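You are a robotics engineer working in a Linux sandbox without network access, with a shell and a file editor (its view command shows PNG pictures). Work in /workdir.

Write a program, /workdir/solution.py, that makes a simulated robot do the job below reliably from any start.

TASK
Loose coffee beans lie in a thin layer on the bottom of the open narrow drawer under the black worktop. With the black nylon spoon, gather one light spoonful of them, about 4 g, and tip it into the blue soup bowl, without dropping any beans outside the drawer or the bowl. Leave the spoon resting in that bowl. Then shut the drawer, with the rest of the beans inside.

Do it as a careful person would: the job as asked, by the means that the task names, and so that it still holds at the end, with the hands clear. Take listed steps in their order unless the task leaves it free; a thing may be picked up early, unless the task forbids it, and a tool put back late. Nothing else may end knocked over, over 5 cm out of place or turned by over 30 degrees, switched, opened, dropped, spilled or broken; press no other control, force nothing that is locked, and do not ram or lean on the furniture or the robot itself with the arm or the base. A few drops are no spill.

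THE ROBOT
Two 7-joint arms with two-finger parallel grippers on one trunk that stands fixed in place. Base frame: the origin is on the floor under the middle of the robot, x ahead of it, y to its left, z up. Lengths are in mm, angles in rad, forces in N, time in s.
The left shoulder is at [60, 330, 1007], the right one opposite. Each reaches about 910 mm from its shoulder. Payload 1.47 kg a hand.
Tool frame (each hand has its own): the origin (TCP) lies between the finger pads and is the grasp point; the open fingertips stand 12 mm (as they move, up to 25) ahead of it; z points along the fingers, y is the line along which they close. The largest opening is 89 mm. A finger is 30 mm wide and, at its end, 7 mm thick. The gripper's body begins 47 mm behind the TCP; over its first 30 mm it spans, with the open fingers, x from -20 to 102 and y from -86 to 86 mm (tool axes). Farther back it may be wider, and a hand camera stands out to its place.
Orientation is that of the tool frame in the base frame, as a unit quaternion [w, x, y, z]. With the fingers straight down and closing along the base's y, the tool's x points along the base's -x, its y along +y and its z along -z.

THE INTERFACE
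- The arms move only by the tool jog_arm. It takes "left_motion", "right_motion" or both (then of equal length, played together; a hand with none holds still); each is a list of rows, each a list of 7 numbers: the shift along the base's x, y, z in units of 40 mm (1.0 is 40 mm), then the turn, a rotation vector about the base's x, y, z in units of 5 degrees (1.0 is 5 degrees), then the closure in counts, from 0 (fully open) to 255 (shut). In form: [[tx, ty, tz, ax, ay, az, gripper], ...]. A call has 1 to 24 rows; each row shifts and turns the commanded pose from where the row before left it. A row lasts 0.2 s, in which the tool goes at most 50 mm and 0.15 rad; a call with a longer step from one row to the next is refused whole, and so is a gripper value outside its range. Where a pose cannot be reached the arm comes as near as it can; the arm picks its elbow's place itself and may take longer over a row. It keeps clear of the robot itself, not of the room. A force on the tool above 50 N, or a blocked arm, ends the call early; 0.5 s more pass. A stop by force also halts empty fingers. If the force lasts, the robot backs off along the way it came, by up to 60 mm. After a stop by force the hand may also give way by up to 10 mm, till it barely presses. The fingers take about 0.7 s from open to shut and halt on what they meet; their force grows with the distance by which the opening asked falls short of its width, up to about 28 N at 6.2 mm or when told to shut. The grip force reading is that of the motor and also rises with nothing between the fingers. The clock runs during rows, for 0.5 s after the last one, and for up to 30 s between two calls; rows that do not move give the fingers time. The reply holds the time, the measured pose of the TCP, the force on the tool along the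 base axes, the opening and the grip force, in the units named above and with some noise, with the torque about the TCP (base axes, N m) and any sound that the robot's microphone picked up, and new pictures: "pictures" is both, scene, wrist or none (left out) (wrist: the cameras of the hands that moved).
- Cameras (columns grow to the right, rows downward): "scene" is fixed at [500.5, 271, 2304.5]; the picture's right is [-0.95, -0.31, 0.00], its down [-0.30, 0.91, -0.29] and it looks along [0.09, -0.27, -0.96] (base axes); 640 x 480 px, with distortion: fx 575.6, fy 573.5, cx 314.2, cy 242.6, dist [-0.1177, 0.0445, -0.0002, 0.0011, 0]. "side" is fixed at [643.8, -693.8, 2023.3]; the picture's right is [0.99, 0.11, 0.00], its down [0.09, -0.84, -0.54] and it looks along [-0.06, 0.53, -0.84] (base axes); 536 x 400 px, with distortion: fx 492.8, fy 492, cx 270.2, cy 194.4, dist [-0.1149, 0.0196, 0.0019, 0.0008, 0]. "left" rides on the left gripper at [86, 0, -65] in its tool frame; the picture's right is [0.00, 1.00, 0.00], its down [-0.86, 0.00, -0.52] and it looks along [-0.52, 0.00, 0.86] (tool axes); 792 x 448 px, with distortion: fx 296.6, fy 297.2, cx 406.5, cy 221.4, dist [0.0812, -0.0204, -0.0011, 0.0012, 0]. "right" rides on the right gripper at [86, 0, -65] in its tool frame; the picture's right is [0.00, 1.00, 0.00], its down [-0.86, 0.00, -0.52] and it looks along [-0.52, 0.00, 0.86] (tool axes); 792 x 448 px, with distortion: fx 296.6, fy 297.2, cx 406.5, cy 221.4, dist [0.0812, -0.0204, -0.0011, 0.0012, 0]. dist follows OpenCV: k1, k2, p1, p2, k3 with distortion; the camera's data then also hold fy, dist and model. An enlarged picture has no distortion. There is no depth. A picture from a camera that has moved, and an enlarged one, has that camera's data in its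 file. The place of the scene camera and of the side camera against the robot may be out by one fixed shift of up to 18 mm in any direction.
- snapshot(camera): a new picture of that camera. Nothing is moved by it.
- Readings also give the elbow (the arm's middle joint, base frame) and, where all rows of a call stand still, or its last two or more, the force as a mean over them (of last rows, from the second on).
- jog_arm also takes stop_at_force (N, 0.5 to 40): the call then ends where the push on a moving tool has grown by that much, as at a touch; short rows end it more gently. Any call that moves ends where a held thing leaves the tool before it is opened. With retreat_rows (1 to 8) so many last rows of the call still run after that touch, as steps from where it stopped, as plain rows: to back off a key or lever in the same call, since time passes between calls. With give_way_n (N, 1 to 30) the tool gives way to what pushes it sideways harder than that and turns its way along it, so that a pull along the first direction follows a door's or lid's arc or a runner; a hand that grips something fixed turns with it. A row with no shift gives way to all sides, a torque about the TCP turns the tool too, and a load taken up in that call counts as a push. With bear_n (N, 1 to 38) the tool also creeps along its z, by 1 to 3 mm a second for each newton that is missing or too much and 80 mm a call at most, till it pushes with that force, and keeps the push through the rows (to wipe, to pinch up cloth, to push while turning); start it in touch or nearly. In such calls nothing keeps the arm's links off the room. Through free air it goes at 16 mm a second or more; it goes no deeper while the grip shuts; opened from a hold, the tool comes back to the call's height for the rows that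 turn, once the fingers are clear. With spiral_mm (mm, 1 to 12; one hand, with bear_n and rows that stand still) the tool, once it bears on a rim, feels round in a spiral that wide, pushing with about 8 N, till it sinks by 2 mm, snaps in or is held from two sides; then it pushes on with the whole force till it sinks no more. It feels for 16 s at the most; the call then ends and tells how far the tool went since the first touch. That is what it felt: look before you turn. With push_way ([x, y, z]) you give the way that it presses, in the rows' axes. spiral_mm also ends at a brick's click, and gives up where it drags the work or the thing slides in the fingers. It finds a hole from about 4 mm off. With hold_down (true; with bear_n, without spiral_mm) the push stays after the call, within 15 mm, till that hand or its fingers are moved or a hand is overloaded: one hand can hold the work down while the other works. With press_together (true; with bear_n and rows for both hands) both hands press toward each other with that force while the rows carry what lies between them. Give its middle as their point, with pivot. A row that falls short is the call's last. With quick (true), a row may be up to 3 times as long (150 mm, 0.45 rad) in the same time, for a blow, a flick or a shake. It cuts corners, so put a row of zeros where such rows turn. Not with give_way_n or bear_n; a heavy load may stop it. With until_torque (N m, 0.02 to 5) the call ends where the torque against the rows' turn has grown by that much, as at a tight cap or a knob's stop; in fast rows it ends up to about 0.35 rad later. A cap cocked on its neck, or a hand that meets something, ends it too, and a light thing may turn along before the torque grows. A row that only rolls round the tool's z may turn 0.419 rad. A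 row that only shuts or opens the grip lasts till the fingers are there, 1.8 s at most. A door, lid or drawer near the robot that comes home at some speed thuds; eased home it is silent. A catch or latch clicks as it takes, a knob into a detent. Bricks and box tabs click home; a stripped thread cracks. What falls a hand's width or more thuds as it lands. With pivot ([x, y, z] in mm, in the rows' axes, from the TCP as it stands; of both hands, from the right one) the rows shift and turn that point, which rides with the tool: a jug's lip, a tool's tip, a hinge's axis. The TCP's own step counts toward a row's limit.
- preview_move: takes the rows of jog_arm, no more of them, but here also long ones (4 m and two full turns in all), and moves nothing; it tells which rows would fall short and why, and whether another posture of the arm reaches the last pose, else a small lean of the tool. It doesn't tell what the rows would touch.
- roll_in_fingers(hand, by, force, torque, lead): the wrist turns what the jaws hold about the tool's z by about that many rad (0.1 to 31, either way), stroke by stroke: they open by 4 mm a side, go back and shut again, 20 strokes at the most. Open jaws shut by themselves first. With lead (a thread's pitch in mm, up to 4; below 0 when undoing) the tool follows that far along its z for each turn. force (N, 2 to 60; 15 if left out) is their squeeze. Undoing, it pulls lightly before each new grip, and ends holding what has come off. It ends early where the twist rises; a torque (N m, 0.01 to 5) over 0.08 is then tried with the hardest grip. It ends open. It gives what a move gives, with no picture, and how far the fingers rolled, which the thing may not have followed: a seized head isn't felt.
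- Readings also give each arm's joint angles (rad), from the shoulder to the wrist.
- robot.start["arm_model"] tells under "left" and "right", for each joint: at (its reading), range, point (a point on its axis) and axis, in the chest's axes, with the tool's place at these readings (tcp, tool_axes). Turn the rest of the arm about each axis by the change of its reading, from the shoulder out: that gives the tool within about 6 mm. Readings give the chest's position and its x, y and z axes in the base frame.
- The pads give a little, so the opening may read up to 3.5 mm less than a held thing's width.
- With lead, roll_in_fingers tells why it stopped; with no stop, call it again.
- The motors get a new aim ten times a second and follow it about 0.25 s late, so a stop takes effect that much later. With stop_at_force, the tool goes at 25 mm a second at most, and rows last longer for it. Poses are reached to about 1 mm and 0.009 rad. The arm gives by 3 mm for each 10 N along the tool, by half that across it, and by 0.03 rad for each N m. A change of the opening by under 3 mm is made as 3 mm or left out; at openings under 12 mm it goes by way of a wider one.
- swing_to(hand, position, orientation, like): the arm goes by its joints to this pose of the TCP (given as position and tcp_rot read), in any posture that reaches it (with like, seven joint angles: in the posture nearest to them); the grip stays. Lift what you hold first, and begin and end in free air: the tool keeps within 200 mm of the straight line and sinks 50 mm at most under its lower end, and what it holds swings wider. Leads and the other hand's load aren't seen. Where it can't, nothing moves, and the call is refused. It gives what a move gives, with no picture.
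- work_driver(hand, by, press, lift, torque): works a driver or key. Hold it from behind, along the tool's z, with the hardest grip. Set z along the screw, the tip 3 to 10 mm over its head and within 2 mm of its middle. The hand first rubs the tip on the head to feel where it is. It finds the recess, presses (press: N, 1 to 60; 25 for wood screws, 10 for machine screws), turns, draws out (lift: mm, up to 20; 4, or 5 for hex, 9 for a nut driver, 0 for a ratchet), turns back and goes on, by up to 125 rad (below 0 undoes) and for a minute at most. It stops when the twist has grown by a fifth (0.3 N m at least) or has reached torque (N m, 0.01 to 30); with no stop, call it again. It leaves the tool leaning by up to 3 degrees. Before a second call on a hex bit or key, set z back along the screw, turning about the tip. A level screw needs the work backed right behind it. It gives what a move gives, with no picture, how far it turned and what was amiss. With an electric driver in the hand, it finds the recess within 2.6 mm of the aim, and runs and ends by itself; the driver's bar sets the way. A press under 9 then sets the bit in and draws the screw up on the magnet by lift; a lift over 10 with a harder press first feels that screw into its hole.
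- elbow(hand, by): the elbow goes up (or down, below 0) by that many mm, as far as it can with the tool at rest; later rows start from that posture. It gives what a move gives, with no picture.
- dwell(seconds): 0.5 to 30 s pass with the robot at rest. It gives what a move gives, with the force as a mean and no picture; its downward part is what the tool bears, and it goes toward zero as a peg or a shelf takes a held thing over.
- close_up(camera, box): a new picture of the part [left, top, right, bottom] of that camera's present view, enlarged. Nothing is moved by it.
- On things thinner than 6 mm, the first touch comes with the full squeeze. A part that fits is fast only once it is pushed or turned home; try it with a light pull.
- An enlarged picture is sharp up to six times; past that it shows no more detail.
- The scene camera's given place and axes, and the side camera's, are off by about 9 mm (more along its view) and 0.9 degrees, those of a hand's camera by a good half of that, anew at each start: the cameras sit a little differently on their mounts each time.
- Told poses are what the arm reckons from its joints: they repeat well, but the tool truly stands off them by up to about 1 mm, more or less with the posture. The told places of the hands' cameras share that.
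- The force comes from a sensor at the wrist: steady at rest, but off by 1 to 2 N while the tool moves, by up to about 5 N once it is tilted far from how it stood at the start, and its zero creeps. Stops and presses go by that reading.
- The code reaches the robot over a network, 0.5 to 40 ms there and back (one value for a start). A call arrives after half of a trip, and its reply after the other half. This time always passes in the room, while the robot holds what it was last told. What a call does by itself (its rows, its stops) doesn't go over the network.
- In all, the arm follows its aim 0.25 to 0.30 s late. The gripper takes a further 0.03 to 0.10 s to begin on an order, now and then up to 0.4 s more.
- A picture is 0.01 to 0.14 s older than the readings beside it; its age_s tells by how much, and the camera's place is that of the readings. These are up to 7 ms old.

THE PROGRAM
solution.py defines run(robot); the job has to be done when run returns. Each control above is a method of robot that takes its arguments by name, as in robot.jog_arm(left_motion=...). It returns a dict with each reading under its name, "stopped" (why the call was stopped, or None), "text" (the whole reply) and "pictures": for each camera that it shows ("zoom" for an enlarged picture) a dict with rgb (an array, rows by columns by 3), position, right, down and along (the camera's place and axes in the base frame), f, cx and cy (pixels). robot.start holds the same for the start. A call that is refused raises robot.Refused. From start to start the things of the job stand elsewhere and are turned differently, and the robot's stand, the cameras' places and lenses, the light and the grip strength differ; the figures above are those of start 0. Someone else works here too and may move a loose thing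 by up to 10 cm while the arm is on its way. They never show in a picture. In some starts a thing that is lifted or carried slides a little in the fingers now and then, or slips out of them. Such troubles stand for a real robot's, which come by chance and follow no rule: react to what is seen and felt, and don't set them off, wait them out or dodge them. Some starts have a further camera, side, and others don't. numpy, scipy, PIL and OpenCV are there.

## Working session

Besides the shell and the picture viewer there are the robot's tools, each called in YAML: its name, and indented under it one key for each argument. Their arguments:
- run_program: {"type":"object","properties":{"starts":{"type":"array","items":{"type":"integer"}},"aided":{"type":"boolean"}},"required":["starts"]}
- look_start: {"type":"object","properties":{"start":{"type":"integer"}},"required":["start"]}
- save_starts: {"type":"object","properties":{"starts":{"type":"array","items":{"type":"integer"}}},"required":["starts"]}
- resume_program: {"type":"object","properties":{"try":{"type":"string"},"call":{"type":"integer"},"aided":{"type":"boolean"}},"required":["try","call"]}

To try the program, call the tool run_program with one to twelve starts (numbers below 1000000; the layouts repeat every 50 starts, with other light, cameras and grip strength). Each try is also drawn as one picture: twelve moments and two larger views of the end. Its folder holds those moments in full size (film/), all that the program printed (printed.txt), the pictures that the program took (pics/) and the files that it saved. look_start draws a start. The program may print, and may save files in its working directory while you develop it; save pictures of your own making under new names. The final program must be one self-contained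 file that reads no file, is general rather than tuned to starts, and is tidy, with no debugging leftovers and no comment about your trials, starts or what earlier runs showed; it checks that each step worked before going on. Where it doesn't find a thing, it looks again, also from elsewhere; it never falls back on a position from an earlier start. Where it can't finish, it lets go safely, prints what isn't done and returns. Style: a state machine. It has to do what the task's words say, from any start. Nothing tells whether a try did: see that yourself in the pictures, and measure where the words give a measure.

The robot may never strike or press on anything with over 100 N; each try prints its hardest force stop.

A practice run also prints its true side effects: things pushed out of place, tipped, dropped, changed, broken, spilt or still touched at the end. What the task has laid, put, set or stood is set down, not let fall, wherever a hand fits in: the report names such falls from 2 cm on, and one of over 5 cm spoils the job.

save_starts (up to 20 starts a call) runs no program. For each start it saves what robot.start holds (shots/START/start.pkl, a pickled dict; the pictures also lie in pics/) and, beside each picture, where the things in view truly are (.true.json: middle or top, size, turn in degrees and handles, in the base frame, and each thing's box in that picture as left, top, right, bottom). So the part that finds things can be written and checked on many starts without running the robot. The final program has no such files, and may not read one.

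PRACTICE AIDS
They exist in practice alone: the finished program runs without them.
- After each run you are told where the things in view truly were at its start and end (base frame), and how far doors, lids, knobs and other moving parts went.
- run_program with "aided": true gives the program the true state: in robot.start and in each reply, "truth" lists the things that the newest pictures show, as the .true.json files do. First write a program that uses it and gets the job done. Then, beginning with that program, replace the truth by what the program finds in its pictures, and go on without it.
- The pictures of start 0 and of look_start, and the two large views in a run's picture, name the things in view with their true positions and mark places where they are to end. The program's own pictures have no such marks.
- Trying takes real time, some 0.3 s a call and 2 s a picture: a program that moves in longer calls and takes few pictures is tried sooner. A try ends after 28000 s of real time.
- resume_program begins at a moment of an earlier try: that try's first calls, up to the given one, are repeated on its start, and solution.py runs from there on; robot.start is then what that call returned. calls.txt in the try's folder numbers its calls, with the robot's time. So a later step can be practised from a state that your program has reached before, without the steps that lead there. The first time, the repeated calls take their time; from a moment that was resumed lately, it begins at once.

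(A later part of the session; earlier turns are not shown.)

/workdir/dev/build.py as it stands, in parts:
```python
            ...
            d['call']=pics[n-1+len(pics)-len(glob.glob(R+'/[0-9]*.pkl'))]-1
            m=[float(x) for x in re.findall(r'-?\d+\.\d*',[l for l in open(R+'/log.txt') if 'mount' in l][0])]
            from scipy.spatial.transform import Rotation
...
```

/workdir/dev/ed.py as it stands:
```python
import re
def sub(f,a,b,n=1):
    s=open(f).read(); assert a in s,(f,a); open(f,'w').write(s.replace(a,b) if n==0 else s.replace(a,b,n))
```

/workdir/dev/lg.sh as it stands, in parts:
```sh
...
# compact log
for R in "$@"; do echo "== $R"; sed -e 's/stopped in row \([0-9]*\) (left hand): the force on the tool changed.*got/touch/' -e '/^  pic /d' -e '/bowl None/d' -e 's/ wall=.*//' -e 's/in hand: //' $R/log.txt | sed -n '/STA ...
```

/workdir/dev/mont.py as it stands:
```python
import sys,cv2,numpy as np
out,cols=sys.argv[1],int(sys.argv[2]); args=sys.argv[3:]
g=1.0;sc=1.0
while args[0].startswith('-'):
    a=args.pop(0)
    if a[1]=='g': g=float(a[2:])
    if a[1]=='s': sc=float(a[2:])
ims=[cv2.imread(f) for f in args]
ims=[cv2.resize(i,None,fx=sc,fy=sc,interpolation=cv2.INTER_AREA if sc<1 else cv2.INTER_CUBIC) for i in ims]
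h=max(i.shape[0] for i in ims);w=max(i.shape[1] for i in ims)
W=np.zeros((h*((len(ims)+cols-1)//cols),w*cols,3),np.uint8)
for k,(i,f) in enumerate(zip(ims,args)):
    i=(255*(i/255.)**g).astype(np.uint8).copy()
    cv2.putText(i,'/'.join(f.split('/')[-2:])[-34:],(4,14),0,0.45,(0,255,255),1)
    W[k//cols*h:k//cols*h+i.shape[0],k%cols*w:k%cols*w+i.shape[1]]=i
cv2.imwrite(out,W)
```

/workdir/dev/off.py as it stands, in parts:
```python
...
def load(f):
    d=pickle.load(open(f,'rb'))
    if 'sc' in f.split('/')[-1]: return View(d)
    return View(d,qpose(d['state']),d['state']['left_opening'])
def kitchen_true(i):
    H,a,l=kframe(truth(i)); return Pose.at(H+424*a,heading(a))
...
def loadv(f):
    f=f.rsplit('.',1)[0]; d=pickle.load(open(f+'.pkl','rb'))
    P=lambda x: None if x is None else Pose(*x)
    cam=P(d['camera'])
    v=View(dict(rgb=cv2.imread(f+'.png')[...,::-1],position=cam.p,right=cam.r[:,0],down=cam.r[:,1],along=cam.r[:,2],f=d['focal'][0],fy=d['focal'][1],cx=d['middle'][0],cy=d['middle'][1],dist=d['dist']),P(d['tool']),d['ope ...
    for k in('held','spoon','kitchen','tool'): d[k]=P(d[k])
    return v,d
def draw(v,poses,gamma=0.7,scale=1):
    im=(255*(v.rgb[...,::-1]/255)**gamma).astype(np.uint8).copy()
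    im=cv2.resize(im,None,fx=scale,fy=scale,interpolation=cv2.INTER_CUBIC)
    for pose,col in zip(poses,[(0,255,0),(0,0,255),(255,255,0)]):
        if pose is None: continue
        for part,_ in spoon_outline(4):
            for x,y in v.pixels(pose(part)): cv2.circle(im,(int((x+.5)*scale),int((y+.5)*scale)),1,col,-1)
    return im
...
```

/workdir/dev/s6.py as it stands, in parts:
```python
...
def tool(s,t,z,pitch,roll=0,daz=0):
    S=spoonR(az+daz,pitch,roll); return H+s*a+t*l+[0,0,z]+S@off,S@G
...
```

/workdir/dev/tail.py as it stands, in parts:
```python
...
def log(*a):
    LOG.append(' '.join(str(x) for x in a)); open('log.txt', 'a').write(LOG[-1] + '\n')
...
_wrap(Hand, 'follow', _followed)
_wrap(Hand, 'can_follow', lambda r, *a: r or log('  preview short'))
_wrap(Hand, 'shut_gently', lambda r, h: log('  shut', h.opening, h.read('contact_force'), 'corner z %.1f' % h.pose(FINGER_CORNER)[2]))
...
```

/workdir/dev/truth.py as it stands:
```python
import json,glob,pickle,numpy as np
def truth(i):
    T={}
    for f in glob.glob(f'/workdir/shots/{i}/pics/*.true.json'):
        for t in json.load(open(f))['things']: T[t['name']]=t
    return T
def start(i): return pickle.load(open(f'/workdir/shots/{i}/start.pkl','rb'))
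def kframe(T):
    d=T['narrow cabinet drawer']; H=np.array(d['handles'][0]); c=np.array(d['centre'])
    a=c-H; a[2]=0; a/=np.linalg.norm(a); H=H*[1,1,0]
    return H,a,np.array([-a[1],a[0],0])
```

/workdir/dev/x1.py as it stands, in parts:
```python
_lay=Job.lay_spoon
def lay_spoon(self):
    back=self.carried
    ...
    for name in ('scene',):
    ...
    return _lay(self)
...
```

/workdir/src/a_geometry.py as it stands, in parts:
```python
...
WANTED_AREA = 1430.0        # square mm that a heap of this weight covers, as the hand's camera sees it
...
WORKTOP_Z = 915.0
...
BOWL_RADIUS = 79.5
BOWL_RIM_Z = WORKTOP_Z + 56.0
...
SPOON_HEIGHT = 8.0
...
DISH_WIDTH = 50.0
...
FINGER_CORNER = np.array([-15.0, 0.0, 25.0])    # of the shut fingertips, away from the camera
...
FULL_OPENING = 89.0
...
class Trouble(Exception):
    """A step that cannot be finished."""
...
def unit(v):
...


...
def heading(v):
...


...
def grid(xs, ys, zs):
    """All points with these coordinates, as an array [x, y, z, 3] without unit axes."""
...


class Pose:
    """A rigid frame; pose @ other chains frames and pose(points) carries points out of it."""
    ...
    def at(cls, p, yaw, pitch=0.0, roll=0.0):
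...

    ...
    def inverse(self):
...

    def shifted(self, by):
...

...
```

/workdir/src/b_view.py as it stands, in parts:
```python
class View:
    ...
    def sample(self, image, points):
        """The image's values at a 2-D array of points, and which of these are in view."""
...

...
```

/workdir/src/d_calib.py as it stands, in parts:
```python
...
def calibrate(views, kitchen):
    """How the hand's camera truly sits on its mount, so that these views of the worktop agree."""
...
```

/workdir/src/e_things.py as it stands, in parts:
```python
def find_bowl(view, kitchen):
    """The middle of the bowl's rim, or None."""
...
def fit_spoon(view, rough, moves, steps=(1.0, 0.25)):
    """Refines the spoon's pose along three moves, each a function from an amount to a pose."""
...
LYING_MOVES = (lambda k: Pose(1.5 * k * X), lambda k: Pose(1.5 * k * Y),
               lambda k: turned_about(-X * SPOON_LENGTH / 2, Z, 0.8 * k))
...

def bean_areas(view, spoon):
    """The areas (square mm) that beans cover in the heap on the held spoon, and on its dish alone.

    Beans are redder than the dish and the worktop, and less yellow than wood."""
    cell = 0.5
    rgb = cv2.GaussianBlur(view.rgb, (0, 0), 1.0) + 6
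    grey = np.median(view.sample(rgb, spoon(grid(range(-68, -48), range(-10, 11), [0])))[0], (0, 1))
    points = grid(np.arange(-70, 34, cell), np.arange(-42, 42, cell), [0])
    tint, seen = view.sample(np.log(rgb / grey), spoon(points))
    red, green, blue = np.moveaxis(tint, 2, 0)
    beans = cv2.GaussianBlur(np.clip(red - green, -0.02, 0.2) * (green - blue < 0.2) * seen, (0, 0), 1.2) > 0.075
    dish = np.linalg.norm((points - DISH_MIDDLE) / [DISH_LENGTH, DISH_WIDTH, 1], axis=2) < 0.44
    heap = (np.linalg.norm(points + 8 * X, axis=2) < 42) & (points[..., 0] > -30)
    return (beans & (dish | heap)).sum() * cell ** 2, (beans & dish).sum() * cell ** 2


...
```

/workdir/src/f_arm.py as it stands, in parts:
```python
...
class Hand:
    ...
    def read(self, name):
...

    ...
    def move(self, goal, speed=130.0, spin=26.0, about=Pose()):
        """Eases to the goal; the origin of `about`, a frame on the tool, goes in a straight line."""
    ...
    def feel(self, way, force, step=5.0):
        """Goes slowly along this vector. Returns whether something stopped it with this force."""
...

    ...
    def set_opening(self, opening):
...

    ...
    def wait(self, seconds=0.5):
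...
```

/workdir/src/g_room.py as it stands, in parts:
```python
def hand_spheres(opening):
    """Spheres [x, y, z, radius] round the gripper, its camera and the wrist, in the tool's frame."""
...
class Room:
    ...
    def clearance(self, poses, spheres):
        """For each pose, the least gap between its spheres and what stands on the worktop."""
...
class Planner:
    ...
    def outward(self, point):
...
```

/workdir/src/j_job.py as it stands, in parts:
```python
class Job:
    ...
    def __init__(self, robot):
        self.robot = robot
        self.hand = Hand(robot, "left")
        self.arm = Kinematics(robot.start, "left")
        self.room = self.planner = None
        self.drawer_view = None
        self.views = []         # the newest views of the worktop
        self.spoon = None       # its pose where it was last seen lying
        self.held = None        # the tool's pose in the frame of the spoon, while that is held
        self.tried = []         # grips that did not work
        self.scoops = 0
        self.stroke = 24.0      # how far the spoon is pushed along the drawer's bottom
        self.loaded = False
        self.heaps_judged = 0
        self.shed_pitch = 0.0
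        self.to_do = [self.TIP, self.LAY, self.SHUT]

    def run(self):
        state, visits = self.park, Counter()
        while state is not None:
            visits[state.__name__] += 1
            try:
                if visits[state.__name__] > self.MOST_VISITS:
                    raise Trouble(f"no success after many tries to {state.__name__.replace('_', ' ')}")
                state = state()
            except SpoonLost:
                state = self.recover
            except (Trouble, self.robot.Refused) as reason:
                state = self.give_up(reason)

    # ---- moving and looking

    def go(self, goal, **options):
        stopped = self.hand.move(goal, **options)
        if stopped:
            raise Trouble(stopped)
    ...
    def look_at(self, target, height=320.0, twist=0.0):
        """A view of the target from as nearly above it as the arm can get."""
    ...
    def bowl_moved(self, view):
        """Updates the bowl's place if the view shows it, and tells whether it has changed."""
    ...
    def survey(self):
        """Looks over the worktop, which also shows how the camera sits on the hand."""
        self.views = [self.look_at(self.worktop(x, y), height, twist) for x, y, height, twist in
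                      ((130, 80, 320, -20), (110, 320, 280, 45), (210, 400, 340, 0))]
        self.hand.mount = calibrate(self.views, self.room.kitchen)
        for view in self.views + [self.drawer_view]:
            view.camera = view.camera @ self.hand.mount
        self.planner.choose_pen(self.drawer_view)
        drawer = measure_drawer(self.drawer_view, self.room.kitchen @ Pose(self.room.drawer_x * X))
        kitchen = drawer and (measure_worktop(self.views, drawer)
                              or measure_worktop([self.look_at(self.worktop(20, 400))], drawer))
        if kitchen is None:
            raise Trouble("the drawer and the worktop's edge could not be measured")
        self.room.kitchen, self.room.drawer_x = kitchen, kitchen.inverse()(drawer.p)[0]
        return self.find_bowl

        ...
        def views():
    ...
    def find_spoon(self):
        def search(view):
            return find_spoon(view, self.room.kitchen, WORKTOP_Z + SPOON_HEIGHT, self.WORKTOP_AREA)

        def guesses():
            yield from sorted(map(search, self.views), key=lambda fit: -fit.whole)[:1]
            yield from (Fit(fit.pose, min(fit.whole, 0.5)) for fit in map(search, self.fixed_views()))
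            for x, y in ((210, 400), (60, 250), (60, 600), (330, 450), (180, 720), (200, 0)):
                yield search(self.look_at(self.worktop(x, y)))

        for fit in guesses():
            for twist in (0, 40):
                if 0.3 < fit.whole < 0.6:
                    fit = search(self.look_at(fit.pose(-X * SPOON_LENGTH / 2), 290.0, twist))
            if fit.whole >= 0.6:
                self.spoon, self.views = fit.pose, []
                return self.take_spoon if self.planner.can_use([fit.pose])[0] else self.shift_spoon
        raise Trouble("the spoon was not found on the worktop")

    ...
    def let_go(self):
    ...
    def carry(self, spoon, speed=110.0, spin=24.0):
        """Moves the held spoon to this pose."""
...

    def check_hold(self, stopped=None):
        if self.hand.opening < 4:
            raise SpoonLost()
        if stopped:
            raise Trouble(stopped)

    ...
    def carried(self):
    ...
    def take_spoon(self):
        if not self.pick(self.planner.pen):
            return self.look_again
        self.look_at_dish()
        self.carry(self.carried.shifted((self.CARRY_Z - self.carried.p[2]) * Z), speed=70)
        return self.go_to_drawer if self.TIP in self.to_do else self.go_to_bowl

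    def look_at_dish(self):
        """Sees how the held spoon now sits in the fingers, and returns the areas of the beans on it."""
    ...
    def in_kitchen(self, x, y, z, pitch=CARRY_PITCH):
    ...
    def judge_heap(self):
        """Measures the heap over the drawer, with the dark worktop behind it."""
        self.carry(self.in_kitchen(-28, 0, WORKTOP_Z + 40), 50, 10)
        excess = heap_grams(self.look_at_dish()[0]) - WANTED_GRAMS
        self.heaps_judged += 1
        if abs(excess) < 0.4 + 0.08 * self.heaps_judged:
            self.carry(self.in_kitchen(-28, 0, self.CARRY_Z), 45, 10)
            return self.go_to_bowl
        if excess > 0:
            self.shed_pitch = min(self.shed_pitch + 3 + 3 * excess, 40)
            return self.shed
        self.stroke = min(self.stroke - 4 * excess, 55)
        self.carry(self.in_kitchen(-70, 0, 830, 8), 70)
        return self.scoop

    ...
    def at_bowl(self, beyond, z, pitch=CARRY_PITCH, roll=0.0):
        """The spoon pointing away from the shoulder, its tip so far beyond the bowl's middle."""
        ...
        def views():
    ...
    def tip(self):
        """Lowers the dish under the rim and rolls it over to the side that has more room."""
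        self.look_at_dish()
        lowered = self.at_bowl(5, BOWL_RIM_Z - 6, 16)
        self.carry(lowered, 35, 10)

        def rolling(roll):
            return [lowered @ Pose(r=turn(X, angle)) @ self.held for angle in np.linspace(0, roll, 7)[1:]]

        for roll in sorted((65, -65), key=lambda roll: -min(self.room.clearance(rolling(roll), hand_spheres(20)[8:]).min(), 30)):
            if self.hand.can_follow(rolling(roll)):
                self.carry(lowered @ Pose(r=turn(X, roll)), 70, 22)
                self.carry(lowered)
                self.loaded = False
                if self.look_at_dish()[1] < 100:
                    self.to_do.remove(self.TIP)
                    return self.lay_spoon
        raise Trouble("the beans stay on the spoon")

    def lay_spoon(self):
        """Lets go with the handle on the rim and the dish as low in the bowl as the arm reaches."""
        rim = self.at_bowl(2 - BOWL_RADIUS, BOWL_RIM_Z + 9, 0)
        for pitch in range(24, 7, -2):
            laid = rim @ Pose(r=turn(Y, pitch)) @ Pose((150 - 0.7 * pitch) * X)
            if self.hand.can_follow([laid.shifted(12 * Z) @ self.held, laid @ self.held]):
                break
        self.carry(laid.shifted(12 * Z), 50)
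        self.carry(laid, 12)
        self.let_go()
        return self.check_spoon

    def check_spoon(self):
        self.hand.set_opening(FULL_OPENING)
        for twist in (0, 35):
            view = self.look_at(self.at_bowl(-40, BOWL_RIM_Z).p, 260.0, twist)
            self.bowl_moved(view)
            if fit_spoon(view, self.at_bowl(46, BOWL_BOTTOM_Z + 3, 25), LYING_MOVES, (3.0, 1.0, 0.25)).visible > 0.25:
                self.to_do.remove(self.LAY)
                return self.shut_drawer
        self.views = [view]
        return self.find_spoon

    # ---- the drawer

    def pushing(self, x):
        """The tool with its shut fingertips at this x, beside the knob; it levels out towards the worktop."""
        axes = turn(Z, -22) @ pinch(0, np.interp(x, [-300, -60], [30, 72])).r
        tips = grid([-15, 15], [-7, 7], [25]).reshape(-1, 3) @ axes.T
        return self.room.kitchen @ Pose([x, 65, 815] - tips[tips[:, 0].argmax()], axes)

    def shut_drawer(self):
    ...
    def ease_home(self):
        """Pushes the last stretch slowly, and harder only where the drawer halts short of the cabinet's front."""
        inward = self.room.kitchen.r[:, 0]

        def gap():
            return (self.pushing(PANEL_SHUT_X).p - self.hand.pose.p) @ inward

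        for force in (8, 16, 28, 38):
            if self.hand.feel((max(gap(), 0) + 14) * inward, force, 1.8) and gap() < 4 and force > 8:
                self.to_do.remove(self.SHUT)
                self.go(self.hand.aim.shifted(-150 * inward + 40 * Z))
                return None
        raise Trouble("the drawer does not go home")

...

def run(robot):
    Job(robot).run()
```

View /tmp/m.png

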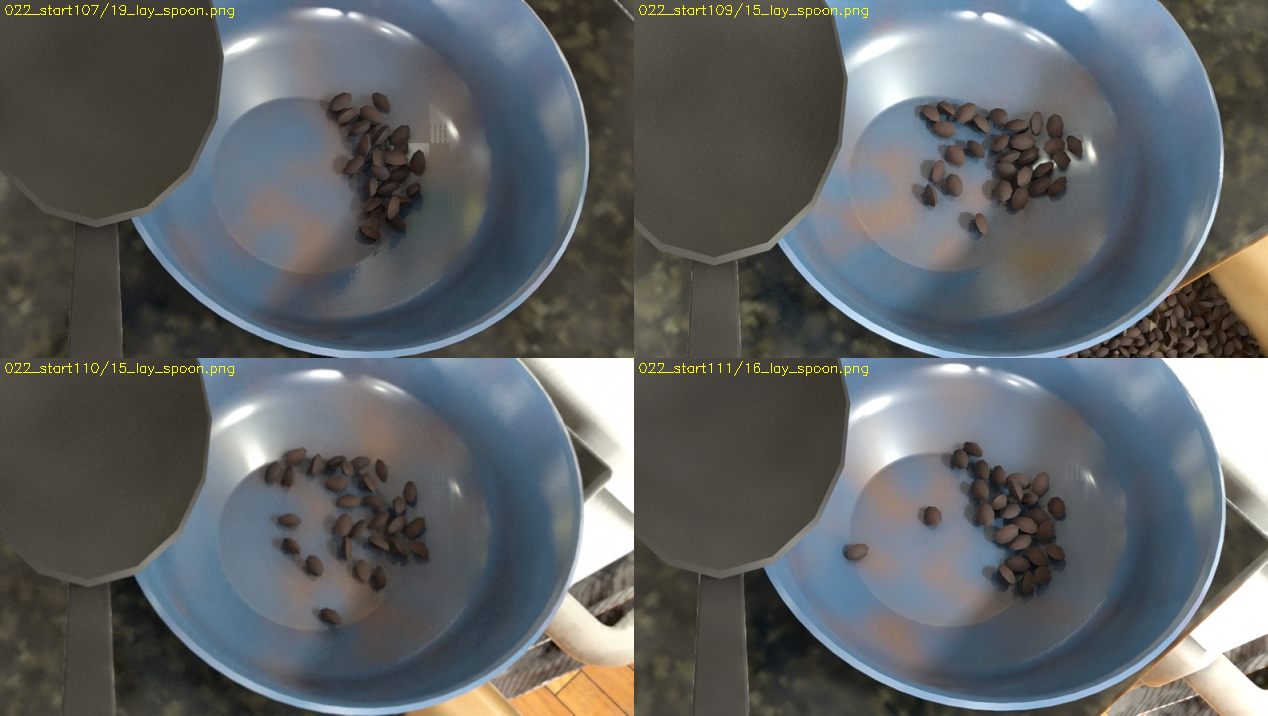

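```bash
cd /workdir && cat dev/off.py; cat > /tmp/a.py <<'E'
exec(open('dev/off.py').read())
for n in ('11_go_to_bowl','14_lay_spoon','16_check_spoon'):
    v,d=loadv('runs/022_start109/'+n+'.pkl')
    print(n,find_bowl(v,Pose(*d['kitchen'])))
E
python3 /tmp/a.py; sed -n 55,75p runs/022_start109/calls.txt | cut -c1-200; ls runs/022_start109/film
```

```text
import glob,pickle,time,sys,json
exec(''.join(open(f).read() for f in sorted(glob.glob('/workdir/src/[a-y]_*.py'))))
exec(open('/workdir/dev/truth.py').read())
np.set_printoptions(precision=2, suppress=True, linewidth=160)
def qpose(st,h='left'):
    q=st[h+'_tcp_rot']; return Pose(st[h+'_position'],Rotation.from_quat([q[1],q[2],q[3],q[0]]).as_matrix())
def load(f):
    d=pickle.load(open(f,'rb'))
    if 'sc' in f.split('/')[-1]: return View(d)
    return View(d,qpose(d['state']),d['state']['left_opening'])
def kitchen_true(i):
    H,a,l=kframe(truth(i)); return Pose.at(H+424*a,heading(a))
S12=[0,1,2,5,8,9,11,12,13,15,16,19]
def loadv(f):
    f=f.rsplit('.',1)[0]; d=pickle.load(open(f+'.pkl','rb'))
    P=lambda x: None if x is None else Pose(*x)
    cam=P(d['camera'])
    v=View(dict(rgb=cv2.imread(f+'.png')[...,::-1],position=cam.p,right=cam.r[:,0],down=cam.r[:,1],along=cam.r[:,2],f=d['focal'][0],fy=d['focal'][1],cx=d['middle'][0],cy=d['middle'][1],dist=d['dist']),P(d['tool']),d['opening'])
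    for k in('held','spoon','kitchen','tool'): d[k]=P(d[k])
    return v,d
def draw(v,poses,gamma=0.7,scale=1):
    im=(255*(v.rgb[...,::-1]/255)**gamma).astype(np.uint8).copy()
    im=cv2.resize(im,None,fx=scale,fy=scale,interpolation=cv2.INTER_CUBIC)
    for pose,col in zip(poses,[(0,255,0),(0,0,255),(255,255,0)]):
        if pose is None: continue
        for part,_ in spoon_outline(4):
            for x,y in v.pixels(pose(part)): cv2.circle(im,(int((x+.5)*scale),int((y+.5)*scale)),1,col,-1)
    return im
PEN_GRIP=PEN_GRIPS[0]
55 109.4 s close_up
56 111.2 s jog_arm
57 112.9 s jog_arm
58 112.9 s snapshot
59 113.0 s close_up
60 113.0 s close_up
61 114.8 s jog_arm
62 116.1 s jog_arm
63 116.1 s preview_move
64 118.5 s jog_arm
65 120.4 s jog_arm
66 121.5 s jog_arm
67 122.9 s jog_arm
68 124.8 s jog_arm
69 126.2 s jog_arm
70 127.2 s swing_to
71 128.2 s dwell
72 128.2 s snapshot
73 130.5 s swing_to
74 133.4 s jog_arm
75 138.7 s jog_arm
00_0s.png
01_9s.png
02_20s.png
03_41s.png
04_54s.png
05_66s.png
06_86s.png
07_99s.png
08_113s.png
09_127s.png
10_149s.png
11_165s.pngTraceback (most recent call last):
  File "/tmp/a.py", line 4, in <module>
    print(n,find_bowl(v,Pose(*d['kitchen'])))
                        ~~~~^^^^^^^^^^^^^^^
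TypeError: __main__.Pose() argument after * must be an iterable, not Pose
```

```bash
cd /workdir && sed -i 's/Pose(\*d\[.kitchen.\])/d["kitchen"]/' /tmp/a.py && python3 /tmp/a.py; python3 dev/mont.py /tmp/m.png 2 -g0.8 -s0.8 runs/022_start1*/*check_spoon.png
```

```text
11_go_to_bowl [ 698.89 -123.74  971.  ]
14_lay_spoon [ 699.9  -122.79  971.  ]
16_check_spoon [ 696.3 -124.1  971. ]
```

View /tmp/m.png

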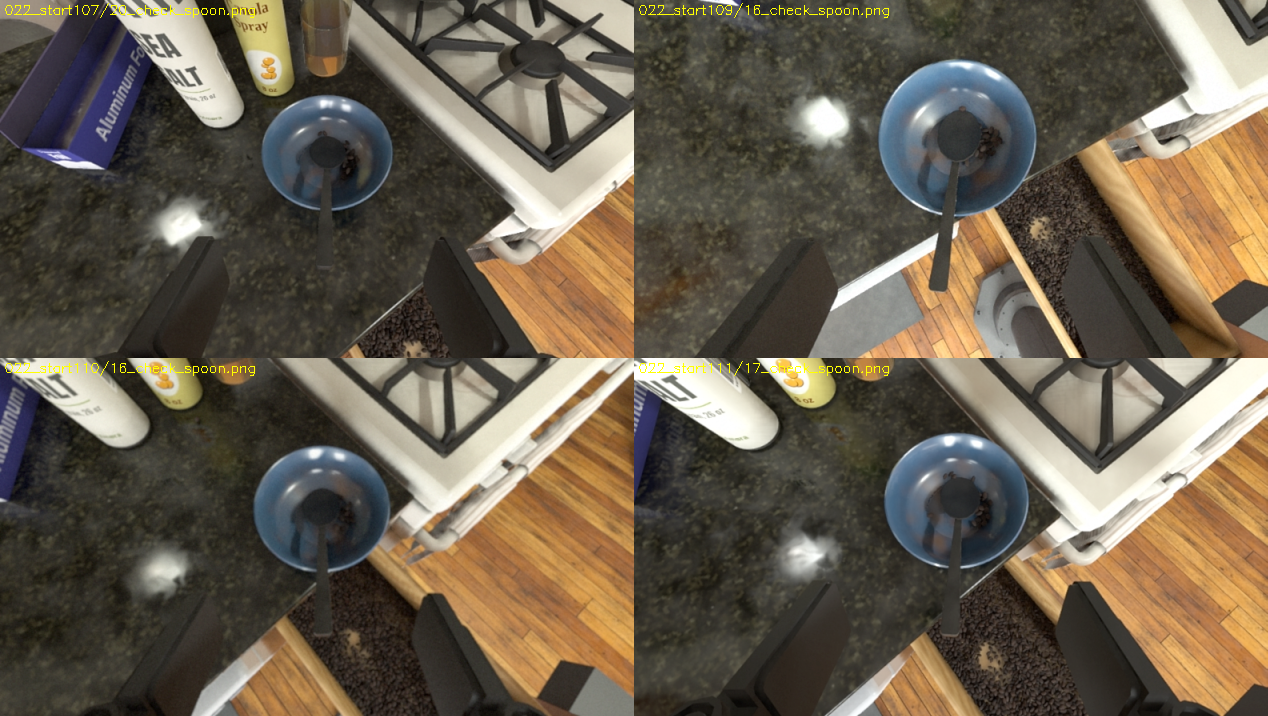

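```bash
cd /workdir && cat > dev/hv.py <<'E'
"""hv.py cols scale pkls... : whole close-ups with believed spoon outline"""
exec(open('/workdir/dev/off.py').read())
ims=[]
for f in sys.argv[3:]:
    v,d=loadv(f); im=draw(v,[v.tool@d['held'].inverse() if d['held'] else d['spoon']],0.6,float(sys.argv[2]))
    cv2.putText(im,f[-30:-4],(4,14),0,0.45,(0,255,255),1); ims.append(im)
c=int(sys.argv[1]); h=max(i.shape[0] for i in ims);w=max(i.shape[1] for i in ims)
W=np.zeros((h*((len(ims)+c-1)//c),w*c,3),np.uint8)
for k,i in enumerate(ims): W[k//c*h:k//c*h+i.shape[0],k%c*w:k%c*w+i.shape[1]]=i
cv2.imwrite('/tmp/m.png',W)
E
R=runs/022_start111; python3 dev/hv.py 2 0.8 $R/08*.pkl $R/09*.pkl $R/13*.pkl $R/14*.pkl
```

```text
(no output)
```

View /tmp/m.png

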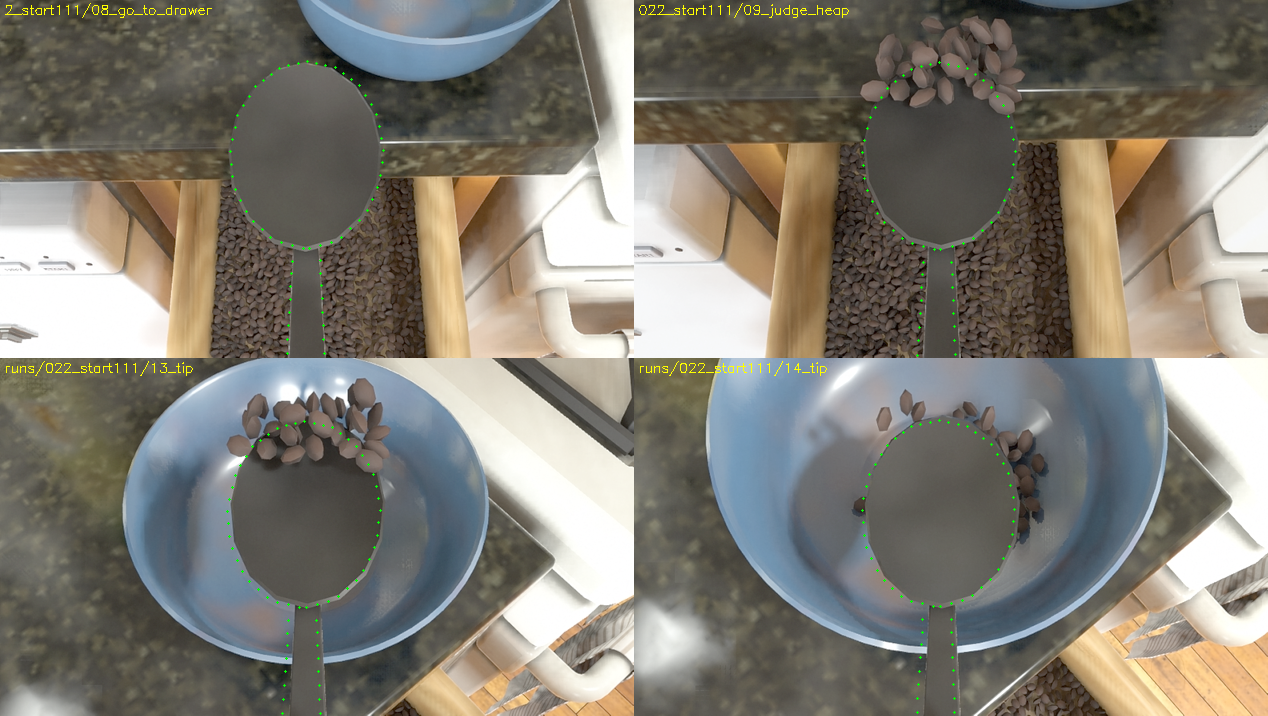

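```bash
cd /workdir && cat > /tmp/a.py <<'E'
exec(open('dev/off.py').read())
def blueness(view):
    red, green, blue = np.moveaxis(cv2.GaussianBlur(view.rgb, (0, 0), 1.0) + 10, 2, 0)
    b = np.clip(np.log(blue / red), 0, 0.45) * np.clip((green / red - 1.0) / 0.08, 0, 1)
    return (b * np.clip((blue - red) / 20, 0, 1)).astype(np.float32)
def handle_over_rim(view,bowl):
    a=np.radians(np.arange(0,360,2)); out=np.column_stack([np.cos(a),np.sin(a),0*a])
    pts=bowl+out[:,None]*np.arange(60,75,2.)[:,None]
    res=[]
    for im in (blueness(view),np.log(view.rgb[...,2]+12)):
        v,seen=view.sample(im,pts); ring=v.mean(1)
        dip=np.minimum(np.roll(ring,6),np.roll(ring,-6))-np.maximum(np.roll(ring,1),np.roll(ring,-1))
        dip[~seen.all(1)]=0
        res+=[dip.max(),dip.argmax()*2]
    mid=view.sample(view.rgb[...,2],bowl+grid(range(-12,13,2),range(-12,13,2),[-35]))[0]
    wall=view.sample(view.rgb[...,2],pts)[0]
    return res+[np.median(mid)/np.median(wall)]
for pat in ('check_spoon','02_survey'):
  for f in sorted(glob.glob(f'runs/0[12]*/*{pat}.pkl')):
    try: v,d=loadv(f)
    except Exception: continue
    if pat!='check_spoon':
        g=glob.glob(f.rsplit('/',1)[0]+'/05*.pkl')
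        d2=pickle.load(open(g[0],'rb')) if g else {}
        if 'mount' not in d2: continue
        v.camera=v.camera@Pose(*d2['mount'])
    b=find_bowl(v,d['kitchen'])
    if b is None: print(f,None); continue
    o=unit((b-[60,330,0])*[1,1,0])
    fit=fit_spoon(v,Pose.at(b*[1,1,0]+46*o+924*Z,heading(o),25),LYING_MOVES,(3.0,1.0,0.25))
    print(f[5:-4],'%.2f %.2f'%fit[1:],np.array(handle_over_rim(v,b)))
E
python3 /tmp/a.py
```

```text
020_start57/21_check_spoon 0.43 0.50 [  0.28 142.     0.28 114.     0.31]
022_start107/20_check_spoon 0.41 0.52 [  0.22 104.     0.31 314.     0.29]
022_start109/16_check_spoon 0.68 0.69 [  0.39 136.     0.03 336.     0.33]
022_start110/16_check_spoon 0.35 0.44 [  0.29 324.     0.32 310.     0.27]
022_start111/17_check_spoon 0.40 0.46 [  0.23 330.     0.28 316.     0.32]
020_start54/02_survey 0.13 0.16 [  0.16 330.     0.09 316.     1.18]
020_start57/02_survey 0.01 0.14 [  0.24  98.     0.2  310.     0.94]
021_start53/02_survey 0.02 0.18 [  0.17 218.     0.07  58.     1.29]
021_start56/02_survey 0.13 0.17 [  0.24 296.     0.27 306.     0.96]
021_start61/02_survey 0.18 0.21 [  0.27 290.     0.31 302.     0.97]
022_start107/02_survey -0.02 0.09 [  0.28 100.     0.23 310.     0.95]
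022_start109/02_survey 0.06 0.25 [  0.1  318.     0.04 190.     1.  ]
022_start110/02_survey 0.23 0.23 [  0.23 308.     0.21 296.     0.84]
022_start111/02_survey 0.20 0.23 [  0.28 314.     0.28 302.     0.97]
```

```bash
cd /workdir && cat > /tmp/a.py <<'E'
exec(open('dev/off.py').read())
def dish_in_bowl(view, bowl):
    offsets = grid(range(-60, 61), range(-60, 61), [-35])
    rgb, seen = view.sample(view.rgb, bowl + offsets)
    inside = seen & (np.hypot(offsets[..., 0], offsets[..., 1]) < 56)
    r=[]
    for t in (.45,.55,.65):
        dark = inside & (rgb[..., 2] < t * np.percentile(rgb[inside, 2], 75))
        r.append(cv2.distanceTransform(cv2.medianBlur(dark.astype(np.uint8),3), cv2.DIST_L2, 5).max())
    return np.array(r)
for pat in ('check_spoon','02_survey','lay_spoon'):
  for f in sorted(glob.glob(f'runs/0[12]*/*{pat}.pkl')):
    try: v,d=loadv(f)
    except Exception: continue
    if not v.dist.any(): continue
    if pat=='02_survey':
        g=glob.glob(f.rsplit('/',1)[0]+'/05*.pkl')
        d2=pickle.load(open(g[0],'rb')) if g else {}
        if 'mount' not in d2: continue
        v.camera=v.camera@Pose(*d2['mount'])
    b=find_bowl(v,d['kitchen'])
    if b is None: print(f,None); continue
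    print(f[5:-4],dish_in_bowl(v,b))
E
python3 /tmp/a.py
```

```text
020_start57/21_check_spoon [23.37 24.   24.79]
022_start107/20_check_spoon [23.77 24.38 25.17]
022_start109/16_check_spoon [23.98 28.   29.36]
022_start110/16_check_spoon [24.39 26.39 28.39]
022_start111/17_check_spoon [20.79 26.   27.  ]
020_start54/02_survey [ 2.   11.39 15.  ]
020_start57/02_survey [ 0.    7.19 16.38]
021_start53/02_survey [ 0.    7.99 15.39]
021_start56/02_survey [ 0.    5.6  15.98]
021_start61/02_survey [ 2.  12.  15.4]
022_start107/02_survey [ 0.    6.59 15.98]
022_start109/02_survey [ 5.2  11.39 15.79]
022_start110/02_survey [ 4.39 12.79 15.98]
022_start111/02_survey [ 2.   13.59 15.98]
015_start6/17_lay_spoon [14.58 16.78 21.  ]
016_start0/20_lay_spoon [13.18 16.2  21.77]
016_start1/20_lay_spoon [11.98 17.58 19.  ]
runs/016_start12/23_lay_spoon.pkl None
016_start13/20_lay_spoon [ 9.99 11.39 16.2 ]
016_start2/20_lay_spoon [11.39 12.39 14.58]
016_start3/17_lay_spoon [10.79 12.79 16.79]
runs/016_start4/35_lay_spoon.pkl None
runs/016_start5/17_lay_spoon.pkl None
016_start6/17_lay_spoon [11.59 13.79 17.2 ]
016_start8/20_lay_spoon [10.39 14.18 18.18]
020_start57/19_lay_spoon [ 9.39 16.38 19.58]
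022_start107/18_lay_spoon [13.18 15.98 19.6 ]
022_start109/14_lay_spoon [ 9.8  12.38 17.98]
022_start110/14_lay_spoon [13.2 20.  24.2]
022_start111/15_lay_spoon [10.98 18.   20.38]
```

```bash
cd /workdir && cp -r src dev/src_v1 && cat > /tmp/e.py <<'E'
exec(open('dev/ed.py').read())
J='src/j_job.py'
sub('src/e_things.py','''def bean_areas(view, spoon):''','''def dish_in_bowl(view, bowl):
    """Whether the bowl holds a dark patch as wide as the spoon's dish; a spoonful of beans is narrower."""
    offsets = grid(range(-60, 61), range(-60, 61), [-35])
    blue, seen = view.sample(view.rgb[..., 2].copy(), bowl + offsets)
    inside = seen & (np.hypot(offsets[..., 0], offsets[..., 1]) < 56)
    if not inside.any():
        return False
    dark = inside & (blue < 0.47 * np.percentile(blue[inside], 75))
    return cv2.distanceTransform(cv2.medianBlur(dark.astype(np.uint8), 3), cv2.DIST_L2, 5).max() > 0.36 * DISH_WIDTH


def bean_areas(view, spoon):''')
sub(J,'''        self.to_do = [self.TIP, self.LAY, self.SHUT]

    def run(self):
        state, visits = self.park, Counter()
        while state is not None:
            visits[state.__name__] += 1
            try:
                if visits[state.__name__] > self.MOST_VISITS:
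                    raise Trouble(f"no success after many tries to {state.__name__.replace('_', ' ')}")
                state = state()
            except SpoonLost:
                state = self.recover
            except (Trouble, self.robot.Refused) as reason:
                state = self.give_up(reason)
''','''        self.to_do = [self.TIP, self.LAY, self.SHUT]

    def run(self):
        state, visits = self.park, Counter()
        answers_to_trouble = iter((self.start_over, self.start_over, self.give_up))
        while state is not None:
            visits[state.__name__] += 1
            try:
                if visits[state.__name__] > self.MOST_VISITS:
                    raise Trouble("too many tries")
                state = state()
            except SpoonLost:
                print("The spoon has slipped out of the fingers.")
                state = self.recover
            except (Trouble, self.robot.Refused) as reason:
                print(f"Trouble in {state.__name__}: {reason}")
                state = next(answers_to_trouble, None)
        if self.to_do:
            print(f"Not done: {', '.join(self.to_do)}.")
''')
sub(J,'''        self.hand.mount = calibrate(self.views, self.room.kitchen)
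        for view in self.views + [self.drawer_view]:
            view.camera = view.camera @ self.hand.mount
''','''        correction = calibrate(self.views, self.room.kitchen)
        self.hand.mount = self.hand.mount @ correction
        for view in self.views + [self.drawer_view]:
            view.camera = view.camera @ correction
''')
sub(J,'''    def check_hold(self, stopped=None):
        if self''','''    def check_hold(self, stopped=None):
        if stopped:
            self.hand.wait()
        if self''')
sub(J,'''        self.look_at_dish()
        lowered = self.at_bowl(5, BOWL_RIM_Z - 6, 16)''','''        if self.look_at_dish()[0] < WANTED_AREA / 2:
            print("The beans have left the spoon on the way to the bowl.")
            return self.go_to_drawer
        lowered = self.at_bowl(5, BOWL_RIM_Z - 6, 16)''')
sub(J,'''        for roll in sorted((65, -65), key=lambda roll: -min(self.room.clearance(rolling(roll), hand_spheres(20)[8:]).min(), 30)):
''','''        def lack_of_room(roll):
            return max(30 - self.room.clearance(rolling(roll), hand_spheres(20)[8:]).min(), 0)

        for roll in sorted((65, -65), key=lack_of_room):
''')
sub(J,'''Pose((150 - 0.7 * pitch) * X)
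''','''Pose((150 - 0.7 * pitch) * X)
            laid = laid.shifted(max(BOWL_RIM_Z + 3 - (laid @ self.held)(FINGER_CORNER)[2], 0) * Z)
''')
s=open(J).read()
a=s.index('    def check_spoon'); b=s.index('    # ---- the drawer')
s=s[:a]+'''    def check_spoon(self):
        self.hand.set_opening(FULL_OPENING)
        for twist in (0, 35):
            self.views = [self.look_at(self.at_bowl(-40, BOWL_RIM_Z).p, 260.0, twist)]
            self.bowl_moved(self.views[0])
            if dish_in_bowl(self.views[0], self.room.bowl):
                self.to_do.remove(self.LAY)
                return self.shut_drawer
        return self.find_spoon

'''+s[b:]
a=s.index('        for force in (8, 16'); b=s.index('def run(robot)')
s=s[:a]+'''        home = any(self.hand.feel((max(gap(), 0) + 14) * inward, force, 1.8) and gap() < 4 and force > 8
                   for force in (8, 16, 28, 38))
        self.hand.move(self.hand.aim.shifted(-150 * inward + 40 * Z))
        if not home:
            raise Trouble("the drawer does not go home")
        self.to_do.remove(self.SHUT)
        return None

    # ---- when something goes wrong

    def rise(self):
        """Lifts the hand, and what it holds, clear of the drawer and the bowl."""
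        lowest = self.hand.aim(FINGER_CORNER) if self.held is None else self.carried.p
        way = max(self.CARRY_Z - lowest[2], 0) * Z - 25 * self.planner.outward(lowest)
        self.hand.move(self.hand.aim.shifted(way), speed=45)

    def recover(self):
        """Looks for the spoon under the place where it slipped out."""
        self.spoon = Pose.at(self.carried.p * [1, 1, 0] + (WORKTOP_Z + SPOON_HEIGHT) * Z, self.carried.yaw)
        self.held, self.loaded = None, False
        self.rise()
        return self.look_again if self.TIP in self.to_do else self.check_spoon

    def start_over(self):
        """Gets clear and takes up the first step that is not done."""
        if self.room is None or self.room.bowl is None:
            return self.find_drawer
        self.rise()
        if self.held is None:
            self.hand.set_opening(FULL_OPENING)
            return self.find_spoon if self.LAY in self.to_do else self.shut_drawer
        if self.loaded or self.TIP not in self.to_do:
            return self.judge_heap if self.loaded else self.go_to_bowl
        self.put_back()
        return self.look_again

    def put_back(self):
        """Lays the spoon down where it was taken."""
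        self.carry(self.spoon.shifted((self.CARRY_Z - self.spoon.p[2]) * Z))
        self.carry(self.spoon.shifted(20 * Z), 60)
        self.hand.feel(-20 * Z, 4.0, 2.0)
        self.let_go()

    def give_up(self):
        """Pours back the beans and puts down the spoon, if the hand holds them."""
        if self.held is not None:
            self.rise()
            if self.loaded:
                self.carry(self.in_kitchen(-40, 0, self.CARRY_Z), 45, 10)
                self.carry(self.in_kitchen(-60, 0, 825), 70)
                self.carry(self.in_kitchen(-100, 0, 785, 55), 50, 12)
                self.carry(self.in_kitchen(-60, 0, 850, 12))
                self.rise()
            self.put_back()
        return None


'''+s[b:]
open(J,'w').write(s)
E
python3 /tmp/e.py && python3 dev/build.py dev/x1.py
```

```text
1474 lines
```

```bash
cd /workdir && cat dev/truth.py | head -30; cat > /tmp/a.py <<'E'
exec(open('dev/off.py').read())
for i in range(20):
    t=truth(i); k=kitchen_true(i)
    b=[v for n,v in t.items() if 'bowl' in n] if isinstance(t,dict) else [v for v in t if 'bowl' in v['name']]
    print(i,k.inverse()(b[0]['centre'])[:2].round(), int(np.linalg.norm(np.array(b[0]['centre'][:2])-[60,330])),end='; ')
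E
python3 /tmp/a.py; python3 dev/hv.py 3 0.55 runs/022_start107/14*.pkl runs/022_start109/10*.pkl runs/022_start110/10*.pkl runs/022_start107/16*.pkl runs/022_start109/12*.pkl runs/022_start110/12*.pkl
```

```text
import json,glob,pickle,numpy as np
def truth(i):
    T={}
    for f in glob.glob(f'/workdir/shots/{i}/pics/*.true.json'):
        for t in json.load(open(f))['things']: T[t['name']]=t
    return T
def start(i): return pickle.load(open(f'/workdir/shots/{i}/start.pkl','rb'))
def kframe(T):
    d=T['narrow cabinet drawer']; H=np.array(d['handles'][0]); c=np.array(d['centre'])
    a=c-H; a[2]=0; a/=np.linalg.norm(a); H=H*[1,1,0]
    return H,a,np.array([-a[1],a[0],0])
0 [ 75. -65.] 853; 1 [100. 228.] 697; 2 [141.   2.] 866; 3 [166. 149.] 786; 4 [ 72. 186.] 831; 5 [ 86. -67.] 655; 6 [119. -57.] 832; 7 [189.  -0.] 882; 8 [183.  35.] 862; 9 [ 81. 111.] 784; 10 [ 59. -42.] 849; 11 [ 88. -61.] 830; 12 [202. 121.] 820; 13 [ 65. -77.] 663; 14 [186. 126.] 828; 15 [122.  72.] 823; 16 [168.  98.] 793; 17 [126.  -8.] 843; 18 [127. 196.] 540; 19 [112.  51.] 797; 
```

View /tmp/m.png

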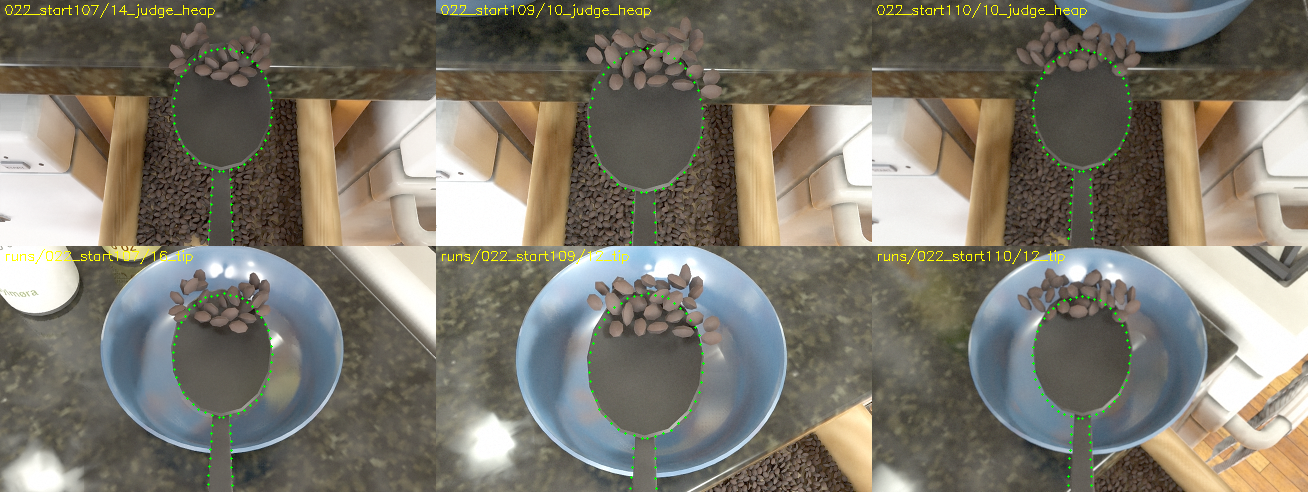

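```bash
cd /workdir && cat > /tmp/e.py <<'E'
exec(open('dev/ed.py').read())
J='src/j_job.py'
sub(J,'''        """Measures the heap over the drawer, with the dark worktop behind it."""
        self.carry(self.in_kitchen(-28, 0, WORKTOP_Z + 40), 50, 10)
''','''        """Measures the heap over the drawer, clear of the bowl and with the dark worktop behind it."""
        bowl_x, bowl_y, _ = self.room.kitchen.inverse()(self.room.bowl)
        lane = np.copysign(30, -bowl_y) if np.hypot(bowl_x, bowl_y) < 120 else 0.0
        back = max(BOWL_RADIUS + 30 - np.hypot(bowl_x + 28, bowl_y - lane), 0)
        self.carry(self.in_kitchen(-28 - back, lane, WORKTOP_Z + 40 + back), 50, 10)
''')
sub(J,'''self.carry(self.in_kitchen(-28, 0, self.CARRY_Z), 45, 10)''','''self.carry(self.in_kitchen(-28 - back, lane, self.CARRY_Z), 45, 10)''')
sub(J,'''        if self.loaded or self.TIP not in self.to_do:
            return self.judge_heap if self.loaded else self.go_to_bowl
        self.put_back()''','''        if self.TIP not in self.to_do:
            return self.go_to_bowl
        if self.loaded:
            self.carry(self.in_kitchen(-55, 0, self.CARRY_Z), 45, 10)
            return self.judge_heap
        self.put_back()''')
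sub(J,'''self.carry(self.in_kitchen(-40, 0, self.CARRY_Z), 45, 10)''','''self.carry(self.in_kitchen(-55, 0, self.CARRY_Z), 45, 10)''')
sub(J,'self.stroke = 24.0','self.stroke = 18.0')
E
python3 /tmp/e.py && python3 dev/build.py dev/x1.py
cat > dev/st.py <<'E'
"""st.py runs... : one line per run"""
import sys,re
for R in sys.argv[1:]:
    L=open(R+'/log.txt').read().split('\n'); st=''; out=[]
    for l in L:
        if l.startswith('STATE'): st=l.split()[1]
        m=re.search(r'slide (\S+) tip z (\S+) y (\S+) open (\S+) area (\d+) (\d+) g (\S+) stroke (\S+) pen (\d+)',l)
        if m:
            if st=='take_spoon': out.append(f'pen{m[9]} o{m[4]}'); o=float(m[4])
            if st=='judge_heap': out.append(m[7]+'g')
            if st=='tip': out.append(f'[{m[5]}/{m[6]}]')
            if abs(float(m[1]))>1 or abs(float(m[2]))>5 or abs(float(m[3]))>4 or abs(float(m[4])-o)>.3: out.append(f'<{st[:7]} s{m[1]} z{m[2]} y{m[3]} o{m[4]}>'); o=float(m[4])
        elif l.startswith('  shift'): out.append(l.strip()[6:].replace(' ',''))
        elif 'preview short' in l: out.append('short@'+st[:5])
        elif 'follow:' in l and 'force on the tool changed' not in l: out.append(f'!{st}:{l[10:130]}')
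    print(R.split('start')[-1],*out)
E
```

```text
1480 lines
```

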